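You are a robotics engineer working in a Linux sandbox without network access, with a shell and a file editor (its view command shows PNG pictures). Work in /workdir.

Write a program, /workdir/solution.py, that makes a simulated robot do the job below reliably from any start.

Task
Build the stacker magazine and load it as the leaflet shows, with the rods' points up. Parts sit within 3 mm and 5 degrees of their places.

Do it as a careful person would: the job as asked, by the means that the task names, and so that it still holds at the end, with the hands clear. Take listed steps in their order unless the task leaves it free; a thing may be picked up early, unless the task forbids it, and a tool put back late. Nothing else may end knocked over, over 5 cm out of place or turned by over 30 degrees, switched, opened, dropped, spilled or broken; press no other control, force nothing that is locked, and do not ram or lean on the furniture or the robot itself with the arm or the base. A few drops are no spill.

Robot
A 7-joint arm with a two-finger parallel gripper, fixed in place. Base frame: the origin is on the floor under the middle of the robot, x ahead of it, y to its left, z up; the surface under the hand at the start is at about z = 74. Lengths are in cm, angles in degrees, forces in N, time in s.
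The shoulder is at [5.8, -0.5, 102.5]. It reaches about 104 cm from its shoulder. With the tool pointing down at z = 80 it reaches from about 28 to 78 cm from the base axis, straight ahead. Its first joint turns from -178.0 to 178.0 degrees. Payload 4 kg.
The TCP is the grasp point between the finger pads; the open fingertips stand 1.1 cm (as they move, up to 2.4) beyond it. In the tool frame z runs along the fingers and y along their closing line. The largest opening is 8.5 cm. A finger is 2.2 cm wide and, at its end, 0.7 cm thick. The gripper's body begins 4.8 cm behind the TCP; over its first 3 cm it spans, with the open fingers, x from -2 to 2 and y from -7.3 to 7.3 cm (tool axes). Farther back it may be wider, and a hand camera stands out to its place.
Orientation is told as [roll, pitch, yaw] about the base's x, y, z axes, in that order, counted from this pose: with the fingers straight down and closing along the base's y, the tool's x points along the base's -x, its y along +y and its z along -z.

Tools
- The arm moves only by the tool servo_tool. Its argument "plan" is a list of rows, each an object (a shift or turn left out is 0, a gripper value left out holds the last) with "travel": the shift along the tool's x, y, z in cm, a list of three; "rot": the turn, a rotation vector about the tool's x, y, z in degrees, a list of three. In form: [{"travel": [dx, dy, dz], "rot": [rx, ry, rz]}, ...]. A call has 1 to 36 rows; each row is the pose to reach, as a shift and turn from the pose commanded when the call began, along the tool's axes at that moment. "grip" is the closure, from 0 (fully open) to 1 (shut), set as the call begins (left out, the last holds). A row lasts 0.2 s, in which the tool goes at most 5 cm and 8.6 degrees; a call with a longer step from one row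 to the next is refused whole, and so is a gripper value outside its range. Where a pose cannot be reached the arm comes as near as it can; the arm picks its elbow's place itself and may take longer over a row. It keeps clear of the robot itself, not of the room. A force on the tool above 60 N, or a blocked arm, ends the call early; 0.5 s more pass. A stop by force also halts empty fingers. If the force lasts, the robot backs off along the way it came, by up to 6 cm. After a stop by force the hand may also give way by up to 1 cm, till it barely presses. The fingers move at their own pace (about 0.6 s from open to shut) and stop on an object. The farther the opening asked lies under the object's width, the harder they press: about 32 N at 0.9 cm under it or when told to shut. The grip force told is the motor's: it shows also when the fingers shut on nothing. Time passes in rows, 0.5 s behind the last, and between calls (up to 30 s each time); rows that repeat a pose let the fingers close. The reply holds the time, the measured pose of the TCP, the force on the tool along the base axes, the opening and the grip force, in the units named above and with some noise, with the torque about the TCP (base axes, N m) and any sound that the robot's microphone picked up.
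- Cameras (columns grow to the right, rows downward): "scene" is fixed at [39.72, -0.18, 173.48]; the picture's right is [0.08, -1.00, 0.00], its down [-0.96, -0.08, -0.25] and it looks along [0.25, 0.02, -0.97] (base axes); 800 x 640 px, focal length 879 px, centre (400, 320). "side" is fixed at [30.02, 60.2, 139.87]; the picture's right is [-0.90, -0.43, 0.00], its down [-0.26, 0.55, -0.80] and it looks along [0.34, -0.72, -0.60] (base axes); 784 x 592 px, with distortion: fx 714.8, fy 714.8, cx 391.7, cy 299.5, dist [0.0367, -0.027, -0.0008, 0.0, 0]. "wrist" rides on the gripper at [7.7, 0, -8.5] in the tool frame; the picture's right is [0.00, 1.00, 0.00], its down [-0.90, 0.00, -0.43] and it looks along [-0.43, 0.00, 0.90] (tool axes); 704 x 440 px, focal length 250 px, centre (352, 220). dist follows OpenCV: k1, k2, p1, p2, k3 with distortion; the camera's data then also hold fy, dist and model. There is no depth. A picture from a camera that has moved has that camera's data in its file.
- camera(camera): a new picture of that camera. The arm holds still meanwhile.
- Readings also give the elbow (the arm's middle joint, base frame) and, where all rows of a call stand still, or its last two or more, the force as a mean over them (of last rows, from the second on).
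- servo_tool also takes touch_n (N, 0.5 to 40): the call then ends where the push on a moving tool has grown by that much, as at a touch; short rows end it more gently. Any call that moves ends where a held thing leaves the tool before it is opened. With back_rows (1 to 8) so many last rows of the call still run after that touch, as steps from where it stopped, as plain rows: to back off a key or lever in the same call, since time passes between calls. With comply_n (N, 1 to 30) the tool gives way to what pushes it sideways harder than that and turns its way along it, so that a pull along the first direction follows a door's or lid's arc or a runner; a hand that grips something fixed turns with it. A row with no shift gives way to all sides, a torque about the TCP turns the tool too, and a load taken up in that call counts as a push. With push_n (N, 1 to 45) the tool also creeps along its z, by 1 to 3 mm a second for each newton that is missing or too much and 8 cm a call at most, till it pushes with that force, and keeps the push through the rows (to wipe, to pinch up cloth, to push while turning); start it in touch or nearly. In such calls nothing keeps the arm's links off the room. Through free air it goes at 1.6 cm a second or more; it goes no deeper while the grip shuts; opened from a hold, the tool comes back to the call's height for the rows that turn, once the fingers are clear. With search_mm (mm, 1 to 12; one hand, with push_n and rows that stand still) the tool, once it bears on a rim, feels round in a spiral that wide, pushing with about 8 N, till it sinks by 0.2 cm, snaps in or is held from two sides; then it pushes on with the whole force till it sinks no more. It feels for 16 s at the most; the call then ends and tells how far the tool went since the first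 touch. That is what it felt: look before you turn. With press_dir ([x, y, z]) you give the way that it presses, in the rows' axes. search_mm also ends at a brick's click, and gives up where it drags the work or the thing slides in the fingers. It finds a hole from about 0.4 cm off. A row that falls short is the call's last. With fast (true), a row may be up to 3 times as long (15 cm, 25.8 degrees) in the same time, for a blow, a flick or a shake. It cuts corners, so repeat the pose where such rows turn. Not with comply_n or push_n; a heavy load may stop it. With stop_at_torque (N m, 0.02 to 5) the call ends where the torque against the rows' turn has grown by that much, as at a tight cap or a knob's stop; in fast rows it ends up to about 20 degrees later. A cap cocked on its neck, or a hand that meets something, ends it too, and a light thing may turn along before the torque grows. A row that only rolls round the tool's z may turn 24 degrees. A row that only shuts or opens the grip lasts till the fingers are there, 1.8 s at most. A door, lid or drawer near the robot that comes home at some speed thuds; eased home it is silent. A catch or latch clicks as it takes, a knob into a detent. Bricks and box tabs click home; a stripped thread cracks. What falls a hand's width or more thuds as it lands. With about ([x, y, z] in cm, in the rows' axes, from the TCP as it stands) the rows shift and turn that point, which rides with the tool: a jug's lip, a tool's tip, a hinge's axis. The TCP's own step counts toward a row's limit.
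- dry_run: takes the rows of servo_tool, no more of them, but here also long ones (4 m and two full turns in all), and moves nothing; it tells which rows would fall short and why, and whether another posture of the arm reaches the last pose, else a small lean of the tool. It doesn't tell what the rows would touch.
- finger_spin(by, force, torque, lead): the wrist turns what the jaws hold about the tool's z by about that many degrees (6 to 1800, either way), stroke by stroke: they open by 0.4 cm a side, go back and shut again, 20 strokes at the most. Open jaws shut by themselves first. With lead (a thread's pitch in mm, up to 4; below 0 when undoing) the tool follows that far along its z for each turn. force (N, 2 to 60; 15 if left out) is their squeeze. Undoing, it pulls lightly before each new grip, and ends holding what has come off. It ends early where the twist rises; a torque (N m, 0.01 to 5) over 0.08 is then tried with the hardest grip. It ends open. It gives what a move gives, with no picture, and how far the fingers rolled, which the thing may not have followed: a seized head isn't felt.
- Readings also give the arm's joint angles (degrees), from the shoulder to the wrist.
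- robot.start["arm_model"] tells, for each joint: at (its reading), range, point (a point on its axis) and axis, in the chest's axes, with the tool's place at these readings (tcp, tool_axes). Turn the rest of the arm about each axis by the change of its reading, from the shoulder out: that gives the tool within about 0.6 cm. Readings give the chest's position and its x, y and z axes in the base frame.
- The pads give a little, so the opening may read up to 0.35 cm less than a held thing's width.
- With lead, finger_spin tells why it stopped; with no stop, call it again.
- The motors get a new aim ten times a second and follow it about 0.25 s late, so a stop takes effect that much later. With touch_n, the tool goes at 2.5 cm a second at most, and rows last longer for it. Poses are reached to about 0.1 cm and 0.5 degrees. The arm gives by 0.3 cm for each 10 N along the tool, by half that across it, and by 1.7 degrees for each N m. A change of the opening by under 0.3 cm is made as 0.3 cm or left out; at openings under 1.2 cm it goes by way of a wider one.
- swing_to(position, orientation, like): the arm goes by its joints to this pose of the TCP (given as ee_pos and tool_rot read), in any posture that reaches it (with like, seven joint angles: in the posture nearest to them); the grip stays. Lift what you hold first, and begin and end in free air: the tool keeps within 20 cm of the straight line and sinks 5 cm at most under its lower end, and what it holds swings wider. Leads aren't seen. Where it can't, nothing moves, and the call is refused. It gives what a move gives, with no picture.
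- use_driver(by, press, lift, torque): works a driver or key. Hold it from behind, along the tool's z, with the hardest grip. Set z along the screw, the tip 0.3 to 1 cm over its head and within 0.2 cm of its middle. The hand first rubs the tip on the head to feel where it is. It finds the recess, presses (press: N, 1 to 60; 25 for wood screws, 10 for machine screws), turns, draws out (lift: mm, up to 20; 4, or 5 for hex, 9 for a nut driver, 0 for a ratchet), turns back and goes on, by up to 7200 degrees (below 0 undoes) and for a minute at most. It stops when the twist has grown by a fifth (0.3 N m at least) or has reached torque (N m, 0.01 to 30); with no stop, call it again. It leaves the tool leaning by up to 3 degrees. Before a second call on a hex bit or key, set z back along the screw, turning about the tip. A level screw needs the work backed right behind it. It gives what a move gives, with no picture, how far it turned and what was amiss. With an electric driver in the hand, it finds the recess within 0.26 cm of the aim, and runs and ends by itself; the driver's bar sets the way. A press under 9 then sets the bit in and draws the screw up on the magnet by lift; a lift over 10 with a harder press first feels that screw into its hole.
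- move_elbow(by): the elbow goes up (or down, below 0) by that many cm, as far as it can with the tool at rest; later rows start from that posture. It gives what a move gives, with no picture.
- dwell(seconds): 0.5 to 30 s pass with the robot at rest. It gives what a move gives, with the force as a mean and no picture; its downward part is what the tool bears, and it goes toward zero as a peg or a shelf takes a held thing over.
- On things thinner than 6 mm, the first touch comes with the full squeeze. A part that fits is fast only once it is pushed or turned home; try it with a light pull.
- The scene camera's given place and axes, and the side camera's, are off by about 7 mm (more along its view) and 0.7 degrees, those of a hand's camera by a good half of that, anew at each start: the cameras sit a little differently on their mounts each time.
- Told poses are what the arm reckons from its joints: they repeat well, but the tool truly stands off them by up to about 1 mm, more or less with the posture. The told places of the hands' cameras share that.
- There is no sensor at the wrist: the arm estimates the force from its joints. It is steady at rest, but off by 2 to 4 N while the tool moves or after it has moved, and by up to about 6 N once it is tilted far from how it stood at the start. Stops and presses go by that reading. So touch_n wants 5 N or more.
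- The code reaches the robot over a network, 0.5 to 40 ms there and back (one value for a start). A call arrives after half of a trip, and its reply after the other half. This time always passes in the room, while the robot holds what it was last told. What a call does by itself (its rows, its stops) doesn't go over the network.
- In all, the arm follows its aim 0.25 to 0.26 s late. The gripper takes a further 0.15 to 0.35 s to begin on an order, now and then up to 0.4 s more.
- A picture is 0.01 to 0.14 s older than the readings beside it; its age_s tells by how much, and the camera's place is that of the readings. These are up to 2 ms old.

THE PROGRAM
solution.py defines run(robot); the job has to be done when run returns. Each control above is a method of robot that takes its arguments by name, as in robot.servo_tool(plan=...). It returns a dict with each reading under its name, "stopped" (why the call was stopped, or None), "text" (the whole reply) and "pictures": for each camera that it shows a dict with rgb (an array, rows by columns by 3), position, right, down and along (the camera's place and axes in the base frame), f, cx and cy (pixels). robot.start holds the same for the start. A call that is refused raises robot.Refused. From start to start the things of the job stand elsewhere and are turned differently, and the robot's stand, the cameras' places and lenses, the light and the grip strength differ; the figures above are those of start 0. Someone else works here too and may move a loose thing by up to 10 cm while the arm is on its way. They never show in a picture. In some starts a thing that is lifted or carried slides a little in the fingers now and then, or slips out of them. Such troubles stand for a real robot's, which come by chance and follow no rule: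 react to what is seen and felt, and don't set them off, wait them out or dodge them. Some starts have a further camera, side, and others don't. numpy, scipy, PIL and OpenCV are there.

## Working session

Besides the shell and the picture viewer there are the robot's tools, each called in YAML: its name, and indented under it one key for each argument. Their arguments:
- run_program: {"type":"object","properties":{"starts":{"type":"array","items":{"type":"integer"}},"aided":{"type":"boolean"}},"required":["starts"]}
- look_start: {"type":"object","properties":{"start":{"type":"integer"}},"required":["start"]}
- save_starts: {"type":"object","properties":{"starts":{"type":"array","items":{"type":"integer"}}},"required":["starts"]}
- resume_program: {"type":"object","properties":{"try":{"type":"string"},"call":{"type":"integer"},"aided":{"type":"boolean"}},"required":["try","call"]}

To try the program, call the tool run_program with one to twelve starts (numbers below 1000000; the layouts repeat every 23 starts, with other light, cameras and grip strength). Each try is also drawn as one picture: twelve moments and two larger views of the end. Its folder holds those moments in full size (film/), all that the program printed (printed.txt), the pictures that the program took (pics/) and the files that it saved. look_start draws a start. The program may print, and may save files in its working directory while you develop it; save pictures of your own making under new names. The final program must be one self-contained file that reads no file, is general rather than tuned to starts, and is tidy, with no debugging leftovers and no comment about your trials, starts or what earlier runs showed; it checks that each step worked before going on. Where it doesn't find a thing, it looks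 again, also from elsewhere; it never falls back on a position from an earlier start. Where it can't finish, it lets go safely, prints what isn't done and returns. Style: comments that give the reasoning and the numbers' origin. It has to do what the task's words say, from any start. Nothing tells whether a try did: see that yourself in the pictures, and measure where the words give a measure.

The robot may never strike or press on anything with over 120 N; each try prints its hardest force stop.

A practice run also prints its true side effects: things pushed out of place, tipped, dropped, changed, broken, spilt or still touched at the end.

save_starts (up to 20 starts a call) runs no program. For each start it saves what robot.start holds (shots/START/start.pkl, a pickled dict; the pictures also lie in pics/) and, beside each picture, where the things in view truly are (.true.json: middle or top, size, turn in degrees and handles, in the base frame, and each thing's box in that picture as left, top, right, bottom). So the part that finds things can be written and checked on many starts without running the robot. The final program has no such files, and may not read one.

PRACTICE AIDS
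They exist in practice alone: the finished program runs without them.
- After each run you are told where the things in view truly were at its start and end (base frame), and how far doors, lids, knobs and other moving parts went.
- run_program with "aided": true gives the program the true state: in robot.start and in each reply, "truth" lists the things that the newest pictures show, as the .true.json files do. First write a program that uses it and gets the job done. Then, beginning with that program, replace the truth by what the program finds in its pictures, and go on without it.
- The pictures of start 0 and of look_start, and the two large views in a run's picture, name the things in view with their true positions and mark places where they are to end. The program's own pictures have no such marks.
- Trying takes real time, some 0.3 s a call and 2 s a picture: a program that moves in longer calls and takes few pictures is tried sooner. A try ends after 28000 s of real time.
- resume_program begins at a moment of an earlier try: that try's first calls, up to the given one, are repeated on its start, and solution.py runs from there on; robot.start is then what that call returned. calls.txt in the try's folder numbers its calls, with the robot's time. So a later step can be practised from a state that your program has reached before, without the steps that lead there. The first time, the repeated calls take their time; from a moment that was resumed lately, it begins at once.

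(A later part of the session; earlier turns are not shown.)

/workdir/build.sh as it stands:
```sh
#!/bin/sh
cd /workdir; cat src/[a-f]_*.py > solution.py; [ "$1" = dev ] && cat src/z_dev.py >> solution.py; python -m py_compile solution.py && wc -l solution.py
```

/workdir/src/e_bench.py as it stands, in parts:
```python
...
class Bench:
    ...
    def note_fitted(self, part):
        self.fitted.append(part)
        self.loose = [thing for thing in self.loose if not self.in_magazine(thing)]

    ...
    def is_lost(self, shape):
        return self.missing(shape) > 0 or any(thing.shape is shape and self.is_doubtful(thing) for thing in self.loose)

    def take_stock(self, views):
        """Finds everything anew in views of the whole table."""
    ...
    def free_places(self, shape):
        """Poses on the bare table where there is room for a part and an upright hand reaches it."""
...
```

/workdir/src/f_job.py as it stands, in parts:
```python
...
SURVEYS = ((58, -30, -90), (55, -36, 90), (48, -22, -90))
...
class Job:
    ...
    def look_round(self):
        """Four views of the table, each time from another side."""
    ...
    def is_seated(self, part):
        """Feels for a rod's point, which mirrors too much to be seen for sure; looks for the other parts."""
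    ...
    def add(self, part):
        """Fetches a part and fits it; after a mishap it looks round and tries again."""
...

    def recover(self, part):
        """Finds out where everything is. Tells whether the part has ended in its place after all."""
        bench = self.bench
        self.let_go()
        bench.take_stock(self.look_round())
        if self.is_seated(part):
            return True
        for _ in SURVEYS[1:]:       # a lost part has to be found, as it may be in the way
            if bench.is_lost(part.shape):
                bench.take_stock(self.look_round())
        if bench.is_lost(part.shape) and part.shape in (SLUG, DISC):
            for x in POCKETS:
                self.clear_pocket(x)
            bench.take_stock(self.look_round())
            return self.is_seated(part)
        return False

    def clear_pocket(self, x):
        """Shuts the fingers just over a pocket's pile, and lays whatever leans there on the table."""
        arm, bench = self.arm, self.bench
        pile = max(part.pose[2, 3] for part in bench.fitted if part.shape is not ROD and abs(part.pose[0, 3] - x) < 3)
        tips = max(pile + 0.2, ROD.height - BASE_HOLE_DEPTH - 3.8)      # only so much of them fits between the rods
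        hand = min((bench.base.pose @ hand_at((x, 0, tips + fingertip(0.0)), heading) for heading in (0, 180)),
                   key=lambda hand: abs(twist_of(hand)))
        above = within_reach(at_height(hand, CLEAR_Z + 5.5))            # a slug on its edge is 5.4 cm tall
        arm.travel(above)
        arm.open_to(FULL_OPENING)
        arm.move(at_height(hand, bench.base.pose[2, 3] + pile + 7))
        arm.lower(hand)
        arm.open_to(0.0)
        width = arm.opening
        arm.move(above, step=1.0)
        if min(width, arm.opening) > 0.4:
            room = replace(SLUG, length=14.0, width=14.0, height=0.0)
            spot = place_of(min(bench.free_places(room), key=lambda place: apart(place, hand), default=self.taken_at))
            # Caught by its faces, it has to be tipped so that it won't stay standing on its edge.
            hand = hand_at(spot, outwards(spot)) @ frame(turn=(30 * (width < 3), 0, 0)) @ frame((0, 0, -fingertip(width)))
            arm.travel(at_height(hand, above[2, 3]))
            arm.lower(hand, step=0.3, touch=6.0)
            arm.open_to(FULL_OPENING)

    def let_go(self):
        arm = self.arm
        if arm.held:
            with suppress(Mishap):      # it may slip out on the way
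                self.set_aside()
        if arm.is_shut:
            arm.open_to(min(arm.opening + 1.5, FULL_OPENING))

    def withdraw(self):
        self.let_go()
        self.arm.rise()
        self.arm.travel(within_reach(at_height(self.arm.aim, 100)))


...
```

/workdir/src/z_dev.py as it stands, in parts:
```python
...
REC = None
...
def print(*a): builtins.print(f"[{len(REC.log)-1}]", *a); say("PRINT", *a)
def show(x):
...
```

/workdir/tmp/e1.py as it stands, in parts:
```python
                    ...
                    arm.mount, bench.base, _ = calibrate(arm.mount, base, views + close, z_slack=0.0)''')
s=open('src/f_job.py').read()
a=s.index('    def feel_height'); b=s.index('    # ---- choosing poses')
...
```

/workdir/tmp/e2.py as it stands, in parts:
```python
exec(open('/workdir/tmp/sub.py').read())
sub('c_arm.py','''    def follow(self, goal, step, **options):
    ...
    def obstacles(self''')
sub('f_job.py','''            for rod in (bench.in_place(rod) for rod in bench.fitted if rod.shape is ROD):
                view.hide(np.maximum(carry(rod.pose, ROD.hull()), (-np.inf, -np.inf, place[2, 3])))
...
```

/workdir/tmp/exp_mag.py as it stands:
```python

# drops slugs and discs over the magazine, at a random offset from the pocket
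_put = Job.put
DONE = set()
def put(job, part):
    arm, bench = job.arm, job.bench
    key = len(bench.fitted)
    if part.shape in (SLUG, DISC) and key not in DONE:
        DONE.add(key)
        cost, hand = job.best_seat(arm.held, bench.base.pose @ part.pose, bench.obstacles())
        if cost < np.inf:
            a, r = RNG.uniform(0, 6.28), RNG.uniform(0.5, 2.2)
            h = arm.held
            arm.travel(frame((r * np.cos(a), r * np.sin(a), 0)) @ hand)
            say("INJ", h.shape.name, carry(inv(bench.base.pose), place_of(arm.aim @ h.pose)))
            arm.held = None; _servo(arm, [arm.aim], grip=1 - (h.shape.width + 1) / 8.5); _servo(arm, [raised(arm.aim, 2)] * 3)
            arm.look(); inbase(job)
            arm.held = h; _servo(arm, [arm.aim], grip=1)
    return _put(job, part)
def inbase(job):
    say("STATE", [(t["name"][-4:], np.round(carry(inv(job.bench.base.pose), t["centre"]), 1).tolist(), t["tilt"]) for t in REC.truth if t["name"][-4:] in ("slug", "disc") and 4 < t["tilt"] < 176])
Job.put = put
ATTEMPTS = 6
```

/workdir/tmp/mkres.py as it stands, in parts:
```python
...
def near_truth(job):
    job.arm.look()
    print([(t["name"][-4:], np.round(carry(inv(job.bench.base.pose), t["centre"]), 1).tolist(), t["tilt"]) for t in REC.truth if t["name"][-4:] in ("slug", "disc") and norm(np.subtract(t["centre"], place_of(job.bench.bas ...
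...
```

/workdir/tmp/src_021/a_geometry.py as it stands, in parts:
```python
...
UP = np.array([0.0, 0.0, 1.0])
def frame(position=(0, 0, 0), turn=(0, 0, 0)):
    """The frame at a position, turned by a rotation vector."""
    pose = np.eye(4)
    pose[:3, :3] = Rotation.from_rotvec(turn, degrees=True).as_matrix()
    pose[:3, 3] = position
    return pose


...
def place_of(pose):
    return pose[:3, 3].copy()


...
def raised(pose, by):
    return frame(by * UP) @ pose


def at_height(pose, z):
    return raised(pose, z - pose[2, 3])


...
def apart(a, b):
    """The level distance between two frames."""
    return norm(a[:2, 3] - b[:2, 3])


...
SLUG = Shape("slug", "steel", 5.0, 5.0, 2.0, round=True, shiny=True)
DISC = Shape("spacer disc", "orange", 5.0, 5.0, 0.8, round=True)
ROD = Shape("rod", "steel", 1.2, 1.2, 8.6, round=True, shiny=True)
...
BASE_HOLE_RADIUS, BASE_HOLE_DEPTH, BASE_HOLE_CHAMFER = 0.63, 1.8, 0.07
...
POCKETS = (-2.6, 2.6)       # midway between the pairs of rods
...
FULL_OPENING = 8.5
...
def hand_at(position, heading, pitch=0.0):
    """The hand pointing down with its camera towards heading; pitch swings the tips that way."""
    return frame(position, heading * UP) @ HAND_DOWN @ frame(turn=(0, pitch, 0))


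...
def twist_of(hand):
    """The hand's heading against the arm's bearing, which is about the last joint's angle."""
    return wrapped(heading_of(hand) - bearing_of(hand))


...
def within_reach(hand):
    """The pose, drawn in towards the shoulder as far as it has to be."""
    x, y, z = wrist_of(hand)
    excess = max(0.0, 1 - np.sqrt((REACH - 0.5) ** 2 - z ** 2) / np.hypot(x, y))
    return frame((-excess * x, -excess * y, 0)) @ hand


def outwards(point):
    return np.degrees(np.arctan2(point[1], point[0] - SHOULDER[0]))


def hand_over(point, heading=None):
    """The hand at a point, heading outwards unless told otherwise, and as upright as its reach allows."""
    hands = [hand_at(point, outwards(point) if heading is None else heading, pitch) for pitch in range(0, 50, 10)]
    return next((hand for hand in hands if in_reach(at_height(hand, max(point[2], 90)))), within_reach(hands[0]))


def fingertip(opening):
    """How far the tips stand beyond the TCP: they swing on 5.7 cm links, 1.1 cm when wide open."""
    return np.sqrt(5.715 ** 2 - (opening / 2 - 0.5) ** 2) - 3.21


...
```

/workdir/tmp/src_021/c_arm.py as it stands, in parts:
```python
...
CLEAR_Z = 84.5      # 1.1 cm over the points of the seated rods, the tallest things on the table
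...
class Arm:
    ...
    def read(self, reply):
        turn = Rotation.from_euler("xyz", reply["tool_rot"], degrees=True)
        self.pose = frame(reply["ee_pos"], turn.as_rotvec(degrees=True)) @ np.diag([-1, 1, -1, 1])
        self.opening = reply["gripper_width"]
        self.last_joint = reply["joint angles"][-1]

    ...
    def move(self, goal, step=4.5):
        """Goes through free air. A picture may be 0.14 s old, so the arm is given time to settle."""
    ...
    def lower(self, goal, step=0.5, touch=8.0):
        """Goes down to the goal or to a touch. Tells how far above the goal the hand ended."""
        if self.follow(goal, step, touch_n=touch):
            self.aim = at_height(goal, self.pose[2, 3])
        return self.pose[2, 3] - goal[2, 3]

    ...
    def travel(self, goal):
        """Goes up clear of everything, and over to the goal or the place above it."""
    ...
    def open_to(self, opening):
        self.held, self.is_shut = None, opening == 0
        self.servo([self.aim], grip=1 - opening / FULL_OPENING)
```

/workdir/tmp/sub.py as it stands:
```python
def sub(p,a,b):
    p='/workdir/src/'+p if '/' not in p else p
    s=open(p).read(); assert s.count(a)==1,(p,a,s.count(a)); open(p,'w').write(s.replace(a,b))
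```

```bash
cd /workdir && python - <<'E'
import pickle,numpy as np,re
for s in (17,19,22,0):
    L=pickle.load(open(f'/workdir/runs/024_start{s}/calls.pkl','rb'))
    for l in open(f'/workdir/runs/024_start{s}/log.txt'):
        m=re.match(r'\[ *(\d+) +\d+\] clear_pocket.* w8',l)
        if m:
            i=int(m[1]); print(s,i,[(L[k][2]['gripper_width'],L[k][2]['ee_pos'][2],round(np.linalg.norm(L[k][2]['contact_force']))) for k in range(i-6,i)])
E
python - <<'E'
exec(open('/workdir/tmp/sub.py').read())
sub('f_job.py','''            arm.lower(hand, step=0.3, touch=6.0)
            arm.open_to(FULL_OPENING)
''','''            arm.lower(hand, step=0.3, touch=6.0)
            arm.open_to(FULL_OPENING)
            # Caught by its rim, it may stand on its edge now: a sweep 3 cm over the table lays it flat.
            hand = hand_at(spot + (3 + fingertip(0.0)) * UP, outwards(spot))
            arm.move(hand @ frame((-4, 0, 0)))
            arm.open_to(0.0)
            arm.move(hand @ frame((1.5, 0, 0)), step=0.5)
''')
E
```

```text
17 224 [(8.47, 82.04, 1), (5.08, 82.08, 1), (5.08, 89.98, 1), (5.08, 89.99, 1), (5.08, 79.34, 3), (5.08, 78.67, 3)]
17 331 [(8.53, 82.04, 5), (4.99, 82.07, 5), (4.99, 89.99, 1), (4.99, 89.99, 3), (4.99, 79.4, 2), (4.99, 78.64, 3)]
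17 462 [(8.53, 82.06, 3), (4.93, 82.07, 3), (4.93, 90.04, 1), (4.93, 89.95, 2), (4.93, 79.35, 4), (4.93, 77.09, 2)]
17 557 [(8.47, 82.87, 3), (4.93, 82.97, 5), (4.93, 89.99, 2), (4.93, 89.96, 1), (4.93, 79.35, 1), (4.93, 76.77, 5)]
19 282 [(8.51, 82.09, 3), (4.95, 82.1, 3), (4.95, 90.04, 1), (4.95, 90.03, 1), (4.95, 79.37, 2), (4.95, 76.69, 1)]
22 224 [(8.53, 82.04, 2), (5.0, 82.02, 2), (5.0, 89.99, 2), (4.97, 89.95, 1), (4.97, 79.33, 2), (4.97, 78.63, 2)]
0 257 [(8.51, 81.99, 3), (2.01, 82.06, 2), (2.01, 90.0, 3), (2.01, 90.0, 4), (2.01, 79.26, 2), (2.01, 78.49, 3)]
0 351 [(8.51, 81.94, 2), (0.79, 82.48, 7), (0.79, 90.02, 2), (0.79, 89.99, 2), (0.79, 79.3, 3), (0.79, 76.81, 3)]
0 464 [(8.51, 81.96, 1), (4.92, 82.0, 1), (4.92, 90.01, 3), (4.92, 89.96, 2), (4.92, 79.23, 2), (4.92, 76.61, 3)]
0 616 [(8.48, 82.73, 1), (5.08, 82.77, 3), (5.08, 90.02, 3), (5.08, 89.99, 3), (5.08, 79.27, 3), (5.08, 76.48, 2)]
```

```bash
cd /workdir && python - <<'E'
exec(open('/workdir/tmp/sub.py').read())
sub('f_job.py','''            arm.open_to(FULL_OPENING)
            # Caught''','''            arm.open_to(min(width + 1.5, FULL_OPENING))
            # Caught''')
import pickle,numpy as np
for s in (17,19,22,0):
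    L=pickle.load(open(f'/workdir/runs/024_start{s}/calls.pkl','rb'))
    print(s,[(i,round(np.linalg.norm(r['contact_force']))) for i,(_,_,r) in enumerate(L) if np.linalg.norm(r.get('contact_force',0))>9])
E
sed -n 545,548p runs/024_start17/calls.txt
cat > tmp/b1.py <<'E'
def body(job, arm, bench, todo):
    near_truth(job)
    for part in todo:
        if not (part is todo[0] and job.recover(part)):
            job.add(part)
        bench.note_fitted(part)
    job.withdraw()
E
python tmp/mkres.py 024_start17 11 tmp/b1.py
```

```text
17 []
19 []
22 []
0 []
545 1023.7 s camera
546 1025.7 s servo_tool
547 1025.7 s camera
548 1034.6 s servo_tool
1626 solution.py
```

resume_program:
  try: "024_start17"
  call: 546
  aided: true

```text
start 17: the program ran to its end; ended at 2334 s after 711 calls; force stops 0; side effects: none; picture: runs/025_start17/film.png
truly, at the start (base frame, cm): guide rod middle [50.1, 32.1, 78.9], turned -89.0 degrees; guide rod middle [50.2, 27.5, 78.9], turned -89.0 degrees; guide rod middle [50.3, 22.9, 78.9], turned -89.0 degrees; guide rod middle [54.9, 32.2, 78.9], turned -89.0 degrees; guide rod middle [55.0, 27.6, 78.9], turned -89.0 degrees; guide rod middle [55.1, 23.0, 78.9], turned -89.0 degrees; lift plate middle [40.4, -4.3, 74.4], turned -95.0 degrees; sawn slug middle [59.3, -32.9, 75.0], turned 106.0 degrees; sawn slug middle [71.8, -16.1, 75.0], turned 176.0 degrees; spacer disc middle [61.2, -11.5, 75.6], turned -91.0 degrees; sawn slug middle [53.8, -14.8, 75.0], turned 89.0 degrees; sawn slug middle [78.4, -26.6, 75.0], turned 39.0 degrees; spacer disc middle [61.1, -19.9, 75.6], turned -91.0 degrees; rod block middle [52.6, 27.5, 75.5], turned -89.0 degrees
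truly, at the end (base frame, cm): guide rod middle [57.7, 10.2, 79.1], turned -107.0 degrees; guide rod middle [61.3, 5.0, 79.1], turned -86.0 degrees; guide rod middle [61.3, 10.2, 79.1], turned -116.0 degrees; guide rod middle [57.7, -0.2, 79.1], turned -119.0 degrees; guide rod middle [57.7, 5.0, 79.1], turned -148.0 degrees; guide rod middle [61.3, -0.1, 79.1], turned -106.0 degrees; lift plate middle [59.5, 5.1, 77.0], turned 90.0 degrees; sawn slug middle [59.5, 2.5, 78.4], turned 180.0 degrees; sawn slug middle [54.7, -15.3, 76.5], turned 165.0 degrees; spacer disc middle [59.4, 7.7, 79.8], turned -59.0 degrees; sawn slug middle [59.5, 7.7, 78.4], turned 146.0 degrees; sawn slug middle [59.5, 7.6, 81.2], turned 141.0 degrees; spacer disc middle [59.5, 2.5, 79.8], turned -40.0 degrees; magazine base middle [59.5, 5.0, 75.3], turned -90.0 degrees; plate rest middle [47.5, 5.0, 74.6], turned -90.0 degrees; pad rest middle [61.2, -15.7, 74.6], turned -91.0 degrees
[1] [('slug', [2.7, 0.0, 1.8], 180), ('slug', [-2.4, 1.8, 6.1], 90), ('disc', [-2.5, 0.1, 3.2], 180), ('slug', [-2.6, 0.0, 1.8], 180), ('disc', [2.7, 0.1, 3.2], 180)]
[52] the slug does not go in; looking again
[145] no slug is in sight; looking again
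[207] no slug is in sight; looking again
[270] no slug is in sight; looking again
[333] no slug is in sight; looking again
[396] no slug is in sight; looking again
[459] no slug is in sight; looking again
[522] no slug is in sight; looking again
[585] no slug is in sight; looking again
[648] no slug is in sight; looking again
[711] no slug is in sight; looking again
[711] Traceback (most recent call last):
  File "solution.py", line 1639, in run
    body(job, arm, bench, todo)
    ~~~~^^^^^^^^^^^^^^^^^^^^^^^
  File "solution.py", line 1649, in body
    job.add(part)
    ~~~~~~~^^^^^^
  File "solution.py", line 1459, in add
    raise Unfinished(f"a {part.shape.name} could not be fitted")
<run_path>.Unfinished: a slug could not be fitted
```

```bash
cd /workdir && head -32 runs/025_start17/log.txt | cut -c1-190; python - <<'E'
import pickle,numpy as np
L=pickle.load(open(f'/workdir/runs/025_start17/calls.pkl','rb')); last=None
for i in range(1,200):
    r=L[i][2]; t=r.get('truth')
    if L[i][0]=='camera' and t:
        s=[(x['centre'],x['yaw'],x['tilt']) for x in t if 'slug' in x['name'] and 3<x['tilt']<177]
        if s and s!=last: print(i,s); last=s
    if 92<i<112 and L[i][0]!='camera': print(i,list(L[i][1])[1:],r.get('ee_pos'),r.get('tool_rot'),r.get('gripper_width'),r.get('contact_force'))
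E
```

```text
[  1    0] PRINT [('slug', [2.7, 0.0, 1.8], 180), ('slug', [-2.4, 1.8, 6.1], 90), ('disc', [-2.5, 0.1, 3.2], 180), ('slug', [-2.6, 0.0, 1.8], 180), ('disc', [2.7, 0.1, 3.2], 180)]
[ 10 1038] take_stock  -> None 0 slots [0, 0, 1, 0]()
[ 17 1054] is_seated slug@[-2.6  0.   5.6]h0l0.0 -> False 
[ 25 1063] take_stock  -> None 0 slots [0, 0, 0, 0]()
[ 25 1063] choose  -> slug@[ 78.43 -26.59  75.99]h0l0.0 
[ 28 1074] refresh slug@[ 78.37 -26.57  75.99]h0l0.0 -> True sup 1.00 TRUE [78.4, -26.6, 75.0] y39.0 t0
[ 30 1078] refresh slug@[ 78.34 -26.58  75.88]h0l1.5 -> True sup 1.00 TRUE [78.4, -26.6, 75.0] y39.0 t0
[ 30 1078] refresh slug@[ 78.37 -26.58  75.99]h0l0.0 -> True sup 0.91 TRUE [78.4, -26.6, 75.0] y39.0 t0
[ 34 1085] take  -> None w4.96
[ 37 1090] check_hold  -> None held [ 0.01 -0.02  1.11]h-16l20.0 mid [59.91  8.04 86.21] TRUE [60.0, 8.0, 86.2] y144.0 t1
[ 37 1090] refresh base@[59.47  5.03 76.59]h-90l0.0 -> True sup 0.97 TRUE [59.5, 5.0, 75.3] y-90.0 t0
[ 40 1095] insert [59.49  7.25 83.23]h90l20.0 -> False [59.35  6.59 86.08]h90l19.7
[ 43 1098] check_hold  -> None held [ 0.01 -0.02  1.11]h-16l20.0 mid [59.28  8.14 85.55] TRUE [59.3, 8.1, 85.8] y154.0 t47
[ 43 1098] refresh base@[59.44  5.05 76.59]h-90l0.0 -> True sup 0.97 TRUE [59.5, 5.0, 75.3] y-90.0 t0
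[ 46 1102] insert [59.46  7.26 83.23]h90l20.0 -> False [59.57  6.92 86.43]h90l19.6
[ 49 1105] check_hold  -> None held [ 0.01 -0.02  1.11]h-16l20.0 mid [59.59  8.06 85.51] TRUE [59.6, 8.1, 85.7] y154.0 t47
[ 49 1105] refresh base@[59.48  5.03 76.59]h-90l0.0 -> True sup 0.97 TRUE [59.5, 5.0, 75.3] y-90.0 t0
[ 52 1110] insert [59.49  7.24 83.23]h90l20.0 -> False [59.76  6.71 86.19]h90l19.6
[ 52 1110] PRINT the slug does not go in; looking again
[ 58 1123] set_aside  -> None 
[ 66 1133] take_stock  -> None 0 slots [0, 0, 1, 0]()
[ 73 1150] is_seated slug@[-2.6  0.   5.6]h0l0.0 -> False 
[ 82 1162] take_stock  -> None 0 slots [0, 0, 1, 0]()
[ 91 1179] take_stock  -> None 0 slots [0, 0, 1, 0]()
[104 1217] clear_pocket -2.60 -> None w0.0
[111 1231] clear_pocket 2.60 -> None w0.0
[120 1244] take_stock  -> None 0 slots [0, 0, 1, 0]()
[127 1261] is_seated slug@[-2.6  0.   5.6]h0l0.0 -> False 
[127 1261] choose  -> slug@[63.21 22.   75.99]h0l0.0 
[130 1266] refresh slug@[63.25 22.05 75.99]h0l0.0 -> True sup 1.00 TRUE [63.3, 22.0, 75.0] y66.0 t0
[132 1270] refresh slug@[63.22 22.04 75.99]h0l0.0 -> True sup 0.92 TRUE [63.3, 22.0, 75.0] y66.0 t0
[132 1270] refresh slug@[63.23 22.04 75.99]h0l0.0 -> True sup 0.98 TRUE [63.3, 22.0, 75.0] y66.0 t0
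1 [([61.3, 7.5, 82.7], -1.0, 90)]
37 [([58.5, 8.2, 83.5], -24.0, 25)]
43 [([58.1, 8.1, 82.7], -27.0, 47), ([59.3, 8.1, 85.8], 154.0, 47)]
49 [([58.1, 8.1, 82.7], -27.0, 48), ([59.6, 8.1, 85.7], 154.0, 47)]
60 [([59.4, 8.5, 82.8], -13.0, 69)]
93 ['grip'] [59.51, 7.59, 89.99] [0.0, -0.1, -90.1] 8.53 [-1.0, 0.9, 2.7]
94 [] [59.44, 7.7, 87.19] [-0.1, -0.1, -90.1] 8.53 [0.1, -0.2, 3.1]
95 ['touch_n'] [59.48, 7.6, 82.86] [-0.1, -0.1, -90.1] 8.53 [0.8, 1.4, 2.3]
96 ['grip'] [59.49, 7.6, 82.87] [-0.1, -0.1, -89.7] 2.0 [0.9, 1.0, 2.3]
97 [] [59.47, 7.59, 90.0] [0.0, -0.1, -89.7] 2.0 [2.5, -0.4, 2.6]
98 [] [49.66, -15.27, 89.97] [-30.1, -0.2, 162.5] 2.0 [-0.6, -0.2, 0.4]
99 ['touch_n'] [49.63, -15.15, 79.34] [-30.2, -0.2, 162.6] 2.0 [0.9, 0.2, 2.7]
100 ['touch_n'] [49.64, -15.18, 76.86] [-30.1, -0.1, 162.5] 2.0 [-0.1, 1.0, 4.0]
101 ['grip'] [49.67, -15.2, 76.9] [-30.2, 0.0, 162.5] 3.51 [1.3, 2.0, 5.5]
102 [] [46.24, -12.75, 79.43] [0.0, 0.0, 162.3] 3.51 [1.6, -0.4, 3.4]
103 ['grip'] [46.25, -12.75, 79.42] [0.0, 0.0, 162.3] 0.0 [1.5, -0.4, 3.5]
104 [] [51.46, -14.42, 79.43] [0.0, 0.0, 162.3] 0.0 [1.3, 1.0, 2.0]
105 [] [51.4, -14.47, 86.95] [0.0, 0.0, 162.3] 0.0 [-0.8, -0.4, 2.2]
106 [] [59.49, 2.42, 90.05] [-0.1, -0.1, -89.9] 0.0 [1.3, -0.5, 2.3]
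107 ['grip'] [59.49, 2.42, 90.06] [-0.1, -0.1, -89.9] 8.47 [1.3, -0.5, 2.3]
108 [] [59.42, 2.42, 87.19] [-0.1, -0.1, -89.9] 8.47 [0.7, 0.0, 1.7]
109 ['touch_n'] [59.5, 2.47, 82.85] [-0.1, -0.1, -89.9] 8.47 [0.7, 0.9, 2.9]
110 ['grip'] [59.52, 2.39, 82.9] [-0.1, 0.1, -89.8] 0.0 [0.8, 0.4, 4.1]
111 [] [59.55, 2.41, 90.05] [-0.1, 0.1, -89.8] 0.0 [-0.8, -0.8, 1.4]
114 [([54.7, -15.3, 76.5], 165.0, 90)]
```

```bash
cd /workdir && python - <<'E'
import re
s=open('src/f_job.py').read()
a=s.index('    def recover(self, part):'); b=s.index('    def let_go(self):')
s=s[:a]+'''    def recover(self, part):
        """Finds out where everything is. Tells whether the part has ended in its place after all."""
        bench = self.bench
        over_magazine = apart(self.arm.pose, bench.base.pose) < 12
        self.let_go()
        bench.take_stock(self.look_round())
        if self.is_seated(part):
            return True
        if part.shape in (SLUG, DISC) and (over_magazine or bench.is_lost(part.shape)):
            for x in POCKETS:
                self.clear_pocket(x)
            bench.take_stock(self.look_round())
            if self.is_seated(part):
                return True
        for _ in SURVEYS[1:]:       # a lost part has to be found, as it may be in the way
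            if bench.is_lost(part.shape):
                bench.take_stock(self.look_round())
        return False

    def clear_pocket(self, x):
        """Shuts the fingers just over a pocket's pile, and takes out whatever leans there."""
        arm, base = self.arm, self.bench.base.pose
        pile = max(part.pose[2, 3] for part in self.bench.fitted if part.shape is not ROD and abs(part.pose[0, 3] - x) < 3)
        tips = max(pile + 0.2, ROD.height - BASE_HOLE_DEPTH - 3.8)      # only so much of them fits between the rods
        hand = min((base @ hand_at((x, 0, tips + fingertip(0.0)), heading) for heading in (0, 180)),
                   key=lambda hand: abs(twist_of(hand)))
        above = within_reach(at_height(hand, CLEAR_Z + 5.5))            # a leaning slug is up to 5.4 cm tall
        arm.travel(above)
        arm.open_to(FULL_OPENING)
        arm.move(at_height(hand, base[2, 3] + pile + 7))
        arm.lower(hand)
        arm.open_to(0.0)
        arm.move(above, step=1.0)
        if arm.opening > 0.4:
            self.lay_flat()

    def lay_flat(self):
        """Puts a slug or a disc that is held anyhow on the table, and tips it over in case it stays on its edge."""
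        arm, bench = self.arm, self.bench
        room = bench.free_places(replace(SLUG, length=14.0, width=14.0, height=0.0))
        spot = place_of(min(room, key=lambda place: apart(place, arm.aim), default=self.taken_at))
        hand = hand_at((*spot[:2], bench.z + fingertip(0.0)), outwards(spot))
        across = np.array((0, 1, 0) if arm.opening < 3 else (1, 0, 0))      # held by its faces, or by its rim
        arm.travel(at_height(hand, arm.aim[2, 3]))
        arm.lower(hand, step=0.3, touch=6.0)
        arm.open_to(min(arm.opening + 1.5, FULL_OPENING))
        start, end = (raised(hand, 3.7) @ frame(shift * across) for shift in (-4.0, 1.5))
        arm.travel(start)
        arm.open_to(0.0)
        arm.move(start)
        arm.move(end, step=0.5)

'''+s[b:]
open('src/f_job.py','w').write(s)
E
cat > tmp/b1.py <<'E'
def body(job, arm, bench, todo):
    near_truth(job)
    arm.travel(at_height(hand_over(place_of(bench.base.pose)), 100))
    job.recover(todo[0])
    print([(t["name"][-4:], t["centre"], t["tilt"]) for t in REC.truth if t["name"][-4:] in ("slug", "disc")], show(bench.loose))
E
python tmp/mkres.py 024_start17 11 tmp/b1.py; grep -n "" runs/025_start17/calls.txt | sed -n '636,640p'
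```

```text
1632 solution.py
636:636 1178.9 s servo_tool
637:637 1179.0 s camera
638:638 1185.5 s servo_tool
639:639 1186.7 s servo_tool
640:640 1187.8 s servo_tool
```

resume_program:
  try: "024_start17"
  call: 546
  aided: true

```text
start 17: the program ran to its end; ended at 1069 s after 24 calls; force stops 0; side effects: none; picture: runs/026_start17/film.png
truly, at the start (base frame, cm): guide rod middle [50.1, 32.1, 78.9], turned -89.0 degrees; guide rod middle [50.2, 27.5, 78.9], turned -89.0 degrees; guide rod middle [50.3, 22.9, 78.9], turned -89.0 degrees; guide rod middle [54.9, 32.2, 78.9], turned -89.0 degrees; guide rod middle [55.0, 27.6, 78.9], turned -89.0 degrees; guide rod middle [55.1, 23.0, 78.9], turned -89.0 degrees; lift plate middle [40.4, -4.3, 74.4], turned -95.0 degrees; sawn slug middle [59.3, -32.9, 75.0], turned 106.0 degrees; sawn slug middle [71.8, -16.1, 75.0], turned 176.0 degrees; spacer disc middle [61.2, -11.5, 75.6], turned -91.0 degrees; sawn slug middle [53.8, -14.8, 75.0], turned 89.0 degrees; sawn slug middle [78.4, -26.6, 75.0], turned 39.0 degrees; spacer disc middle [61.1, -19.9, 75.6], turned -91.0 degrees; rod block middle [52.6, 27.5, 75.5], turned -89.0 degrees
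truly, at the end (base frame, cm): guide rod middle [57.7, 10.2, 79.1], turned -106.0 degrees; guide rod middle [61.3, 5.0, 79.1], turned -86.0 degrees; guide rod middle [61.3, 10.2, 79.1], turned -116.0 degrees; guide rod middle [57.7, -0.2, 79.1], turned -119.0 degrees; guide rod middle [57.7, 5.0, 79.1], turned -149.0 degrees; guide rod middle [61.3, -0.2, 79.1], turned -106.0 degrees; lift plate middle [59.5, 5.0, 77.0], turned 90.0 degrees; sawn slug middle [59.5, 2.4, 78.4], turned 180.0 degrees; sawn slug middle [58.2, -12.4, 75.0], turned -111.0 degrees; spacer disc middle [59.3, 7.6, 79.8], turned -62.0 degrees; sawn slug middle [59.5, 7.7, 78.4], turned 146.0 degrees; sawn slug middle [78.4, -26.6, 75.0], turned 39.0 degrees; spacer disc middle [59.6, 2.4, 79.8], turned -40.0 degrees; pad rest middle [64.4, -16.2, 74.6], turned -123.0 degrees; plate rest middle [47.5, 5.0, 74.6], turned -90.0 degrees; magazine base middle [59.5, 5.0, 75.3], turned -90.0 degrees
[1] [('slug', [2.7, 0.0, 1.8], 180), ('slug', [-2.4, 1.8, 6.1], 90), ('disc', [-2.5, 0.1, 3.2], 180), ('slug', [-2.6, 0.0, 1.8], 180), ('disc', [2.7, 0.1, 3.2], 180)]
[24] Traceback (most recent call last):
  File "solution.py", line 1645, in run
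    body(job, arm, bench, todo)
    ~~~~^^^^^^^^^^^^^^^^^^^^^^^
  File "solution.py", line 1654, in body
    job.recover(todo[0])
    ~~~~~~~~~~~^^^^^^^^^
  File "solution.py", line 1471, in recover
    self.clear_pocket(x)
    ~~~~~~~~~~~~~~~~~^^^
  File "solution.py", line 1576, in new
    r = old(*a, **k)
  File "solution.py", line 1495, in clear_pocket
    self.lay_flat()
    ~~~~~~~~~~~~~^^
  File "solution.py", line 1504, in lay_flat
    arm.travel(at_height(hand, arm.aim[2, 3]))
    ~~~~~~~~~~^^^^^^^^^^^^^^^^^^^^^^^^^^^^^^^^
  File "solution.py", line 721, in travel
    self.move(goal)
    ~~~~~~~~~^^^^^^
  File "solution.py", line 694, in move
    raise Mishap("the arm was stopped on its way")
<run_path>.Mishap: the arm was stopped on its way
```

```bash
cd /workdir && cat runs/026_start17/log.txt | cut -c1-190 | head -8; python - <<'E'
import pickle,numpy as np
L=pickle.load(open(f'/workdir/runs/026_start17/calls.pkl','rb')); last=None
for i in range(18,25):
    r=L[i][2]
    if L[i][0]!='camera': print(i,list(L[i][1])[1:],len(L[i][1]['plan']),r.get('ee_pos'),r.get('tool_rot'),r.get('gripper_width'),r.get('contact_force'),r['stopped'])
E
```

```text
[  1    0] PRINT [('slug', [2.7, 0.0, 1.8], 180), ('slug', [-2.4, 1.8, 6.1], 90), ('disc', [-2.5, 0.1, 3.2], 180), ('slug', [-2.6, 0.0, 1.8], 180), ('disc', [2.7, 0.1, 3.2], 180)]
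[ 10 1038] take_stock  -> None 0 slots [0, 0, 1, 0]()
[ 17 1055] is_seated slug@[-2.6  0.   5.6]h0l0.0 -> False 
[ 24 1069] STOP stopped in row 15: the held thing left the tool; the commanded pose is now the measured one
[ 24 1069] PRINT Traceback (most recent call last):
  File "solution.py", line 1645, in run
    body(job, arm, bench, todo)
    ~~~~^^^^^^^^^^^^^^^^^^^^^^^
18 [] 3 [59.46, 7.66, 89.96] [0.2, 0.1, -89.8] 1.48 [1.3, 0.4, 3.2] None
19 ['grip'] 1 [59.43, 7.64, 90.0] [0.0, 0.0, -89.8] 8.47 [2.0, 0.3, 4.4] None
20 [] 3 [59.45, 7.68, 87.19] [0.0, 0.0, -89.8] 8.47 [-0.3, -0.4, 1.7] None
21 ['touch_n'] 9 [59.39, 7.66, 82.84] [-0.2, 0.0, -90.3] 8.47 [0.5, 0.9, 2.9] None
22 ['grip'] 1 [59.41, 7.66, 82.88] [-0.2, 0.0, -90.3] 4.93 [0.4, 0.9, 3.1] None
23 [] 10 [59.44, 7.65, 90.0] [-0.2, 0.0, -90.3] 4.93 [0.3, 0.8, 0.4] None
24 [] 16 [50.01, -13.83, 90.04] [0.1, 0.1, 162.9] 1.51 [2.0, 1.6, 3.4] stopped in row 15: the held thing left the tool; the commanded pose is now the measured one
```

```bash
cd /workdir && cat > tmp/b1.py <<'E'
def body(job, arm, bench, todo):
    bench.take_stock(job.look_round())
    job.clear_pocket(-2.6)
    bench.take_stock(job.look_round())
    print([(t["name"][-4:], t["centre"], t["tilt"]) for t in REC.truth if t["name"][-4:] in ("slug", "disc")], show(bench.loose))
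E
python tmp/mkres.py 024_start17 11 tmp/b1.py
```

```text
1632 solution.py
```

resume_program:
  try: "024_start17"
  call: 546
  aided: true

```text
start 17: the program ran to its end; ended at 1096 s after 34 calls; force stops 0; side effects: none; picture: runs/027_start17/film.png
truly, at the start (base frame, cm): guide rod middle [50.1, 32.1, 78.9], turned -89.0 degrees; guide rod middle [50.2, 27.5, 78.9], turned -89.0 degrees; guide rod middle [50.3, 22.9, 78.9], turned -89.0 degrees; guide rod middle [54.9, 32.2, 78.9], turned -89.0 degrees; guide rod middle [55.0, 27.6, 78.9], turned -89.0 degrees; guide rod middle [55.1, 23.0, 78.9], turned -89.0 degrees; lift plate middle [40.4, -4.3, 74.4], turned -95.0 degrees; sawn slug middle [59.3, -32.9, 75.0], turned 106.0 degrees; sawn slug middle [71.8, -16.1, 75.0], turned 176.0 degrees; spacer disc middle [61.2, -11.5, 75.6], turned -91.0 degrees; sawn slug middle [53.8, -14.8, 75.0], turned 89.0 degrees; sawn slug middle [78.4, -26.6, 75.0], turned 39.0 degrees; spacer disc middle [61.1, -19.9, 75.6], turned -91.0 degrees; rod block middle [52.6, 27.5, 75.5], turned -89.0 degrees
truly, at the end (base frame, cm): guide rod middle [57.7, 10.2, 79.1], turned -106.0 degrees; guide rod middle [61.3, 5.0, 79.1], turned -86.0 degrees; guide rod middle [61.3, 10.2, 79.1], turned -116.0 degrees; guide rod middle [57.7, -0.2, 79.1], turned -119.0 degrees; guide rod middle [57.7, 5.0, 79.1], turned -149.0 degrees; guide rod middle [61.3, -0.2, 79.1], turned -106.0 degrees; lift plate middle [59.5, 5.0, 77.0], turned 90.0 degrees; sawn slug middle [59.5, 2.4, 78.4], turned 180.0 degrees; sawn slug middle [53.1, -15.0, 75.0], turned 170.0 degrees; spacer disc middle [59.4, 7.6, 79.8], turned -62.0 degrees; sawn slug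 middle [59.5, 7.7, 78.4], turned 146.0 degrees; sawn slug middle [78.4, -26.6, 75.0], turned 39.0 degrees; spacer disc middle [59.6, 2.4, 79.8], turned -40.0 degrees; rod block middle [52.6, 27.5, 75.5], turned -89.0 degrees; magazine base middle [59.5, 5.0, 75.3], turned -90.0 degrees; plate rest middle [47.5, 5.0, 74.6], turned -90.0 degrees
[34] [('slug', [59.5, 2.4, 78.4], 180), ('slug', [53.1, -15.0, 75.0], 0), ('disc', [59.4, 7.6, 79.8], 180), ('slug', [59.5, 7.7, 78.4], 180), ('slug', [78.4, -26.6, 75.0], 0), ('disc', [59.6, 2.4, 79.8], 180)] (slug@[ 53.04 -14.93  75.99]h0l0.0, slug@[ 78.45 -26.57  75.99]h0l0.0)
```

resume_program:
  try: "025_start17"
  call: 636
  aided: true

```text
start 17: the program ran to its end; ended at 1249 s after 34 calls; force stops 0; side effects: none; picture: runs/028_start17/film.png
truly, at the start (base frame, cm): guide rod middle [50.1, 32.1, 78.9], turned -89.0 degrees; guide rod middle [50.2, 27.5, 78.9], turned -89.0 degrees; guide rod middle [50.3, 22.9, 78.9], turned -89.0 degrees; guide rod middle [54.9, 32.2, 78.9], turned -89.0 degrees; guide rod middle [55.0, 27.6, 78.9], turned -89.0 degrees; guide rod middle [55.1, 23.0, 78.9], turned -89.0 degrees; lift plate middle [40.4, -4.3, 74.4], turned -95.0 degrees; sawn slug middle [59.3, -32.9, 75.0], turned 106.0 degrees; sawn slug middle [71.8, -16.1, 75.0], turned 176.0 degrees; spacer disc middle [61.2, -11.5, 75.6], turned -91.0 degrees; sawn slug middle [53.8, -14.8, 75.0], turned 89.0 degrees; sawn slug middle [78.4, -26.6, 75.0], turned 39.0 degrees; spacer disc middle [61.1, -19.9, 75.6], turned -91.0 degrees; rod block middle [52.6, 27.5, 75.5], turned -89.0 degrees
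truly, at the end (base frame, cm): guide rod middle [57.7, 10.2, 79.1], turned -107.0 degrees; guide rod middle [61.3, 5.0, 79.1], turned -86.0 degrees; guide rod middle [61.3, 10.2, 79.1], turned -116.0 degrees; guide rod middle [57.7, -0.2, 79.1], turned -119.0 degrees; guide rod middle [57.7, 5.0, 79.1], turned -148.0 degrees; guide rod middle [61.3, -0.1, 79.1], turned -106.0 degrees; lift plate middle [59.5, 5.1, 77.0], turned 90.0 degrees; sawn slug middle [59.5, 2.5, 78.4], turned 180.0 degrees; sawn slug middle [50.0, -17.4, 75.0], turned 112.0 degrees; spacer disc middle [59.4, 7.7, 79.8], turned -58.0 degrees; sawn slug middle [59.5, 7.7, 78.4], turned 146.0 degrees; sawn slug middle [63.3, 22.0, 75.0], turned 66.0 degrees; spacer disc middle [59.5, 2.5, 79.8], turned -40.0 degrees; rod block middle [52.6, 27.5, 75.5], turned -89.0 degrees; magazine base middle [59.5, 5.0, 75.3], turned -90.0 degrees; plate rest middle [47.5, 5.0, 74.6], turned -90.0 degrees
[34] [('slug', [59.5, 2.5, 78.4], 180), ('slug', [50.0, -17.4, 75.0], 180), ('disc', [59.4, 7.7, 79.8], 180), ('slug', [59.5, 7.7, 78.4], 180), ('slug', [63.3, 22.0, 75.0], 0), ('disc', [59.5, 2.5, 79.8], 180)] (slug@[63.22 22.06 75.99]h0l0.0, slug@[ 50.02 -17.23  75.99]h0l0.0)
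```

```bash
cd /workdir
./build.sh dev
```

```text
1632 solution.py
```

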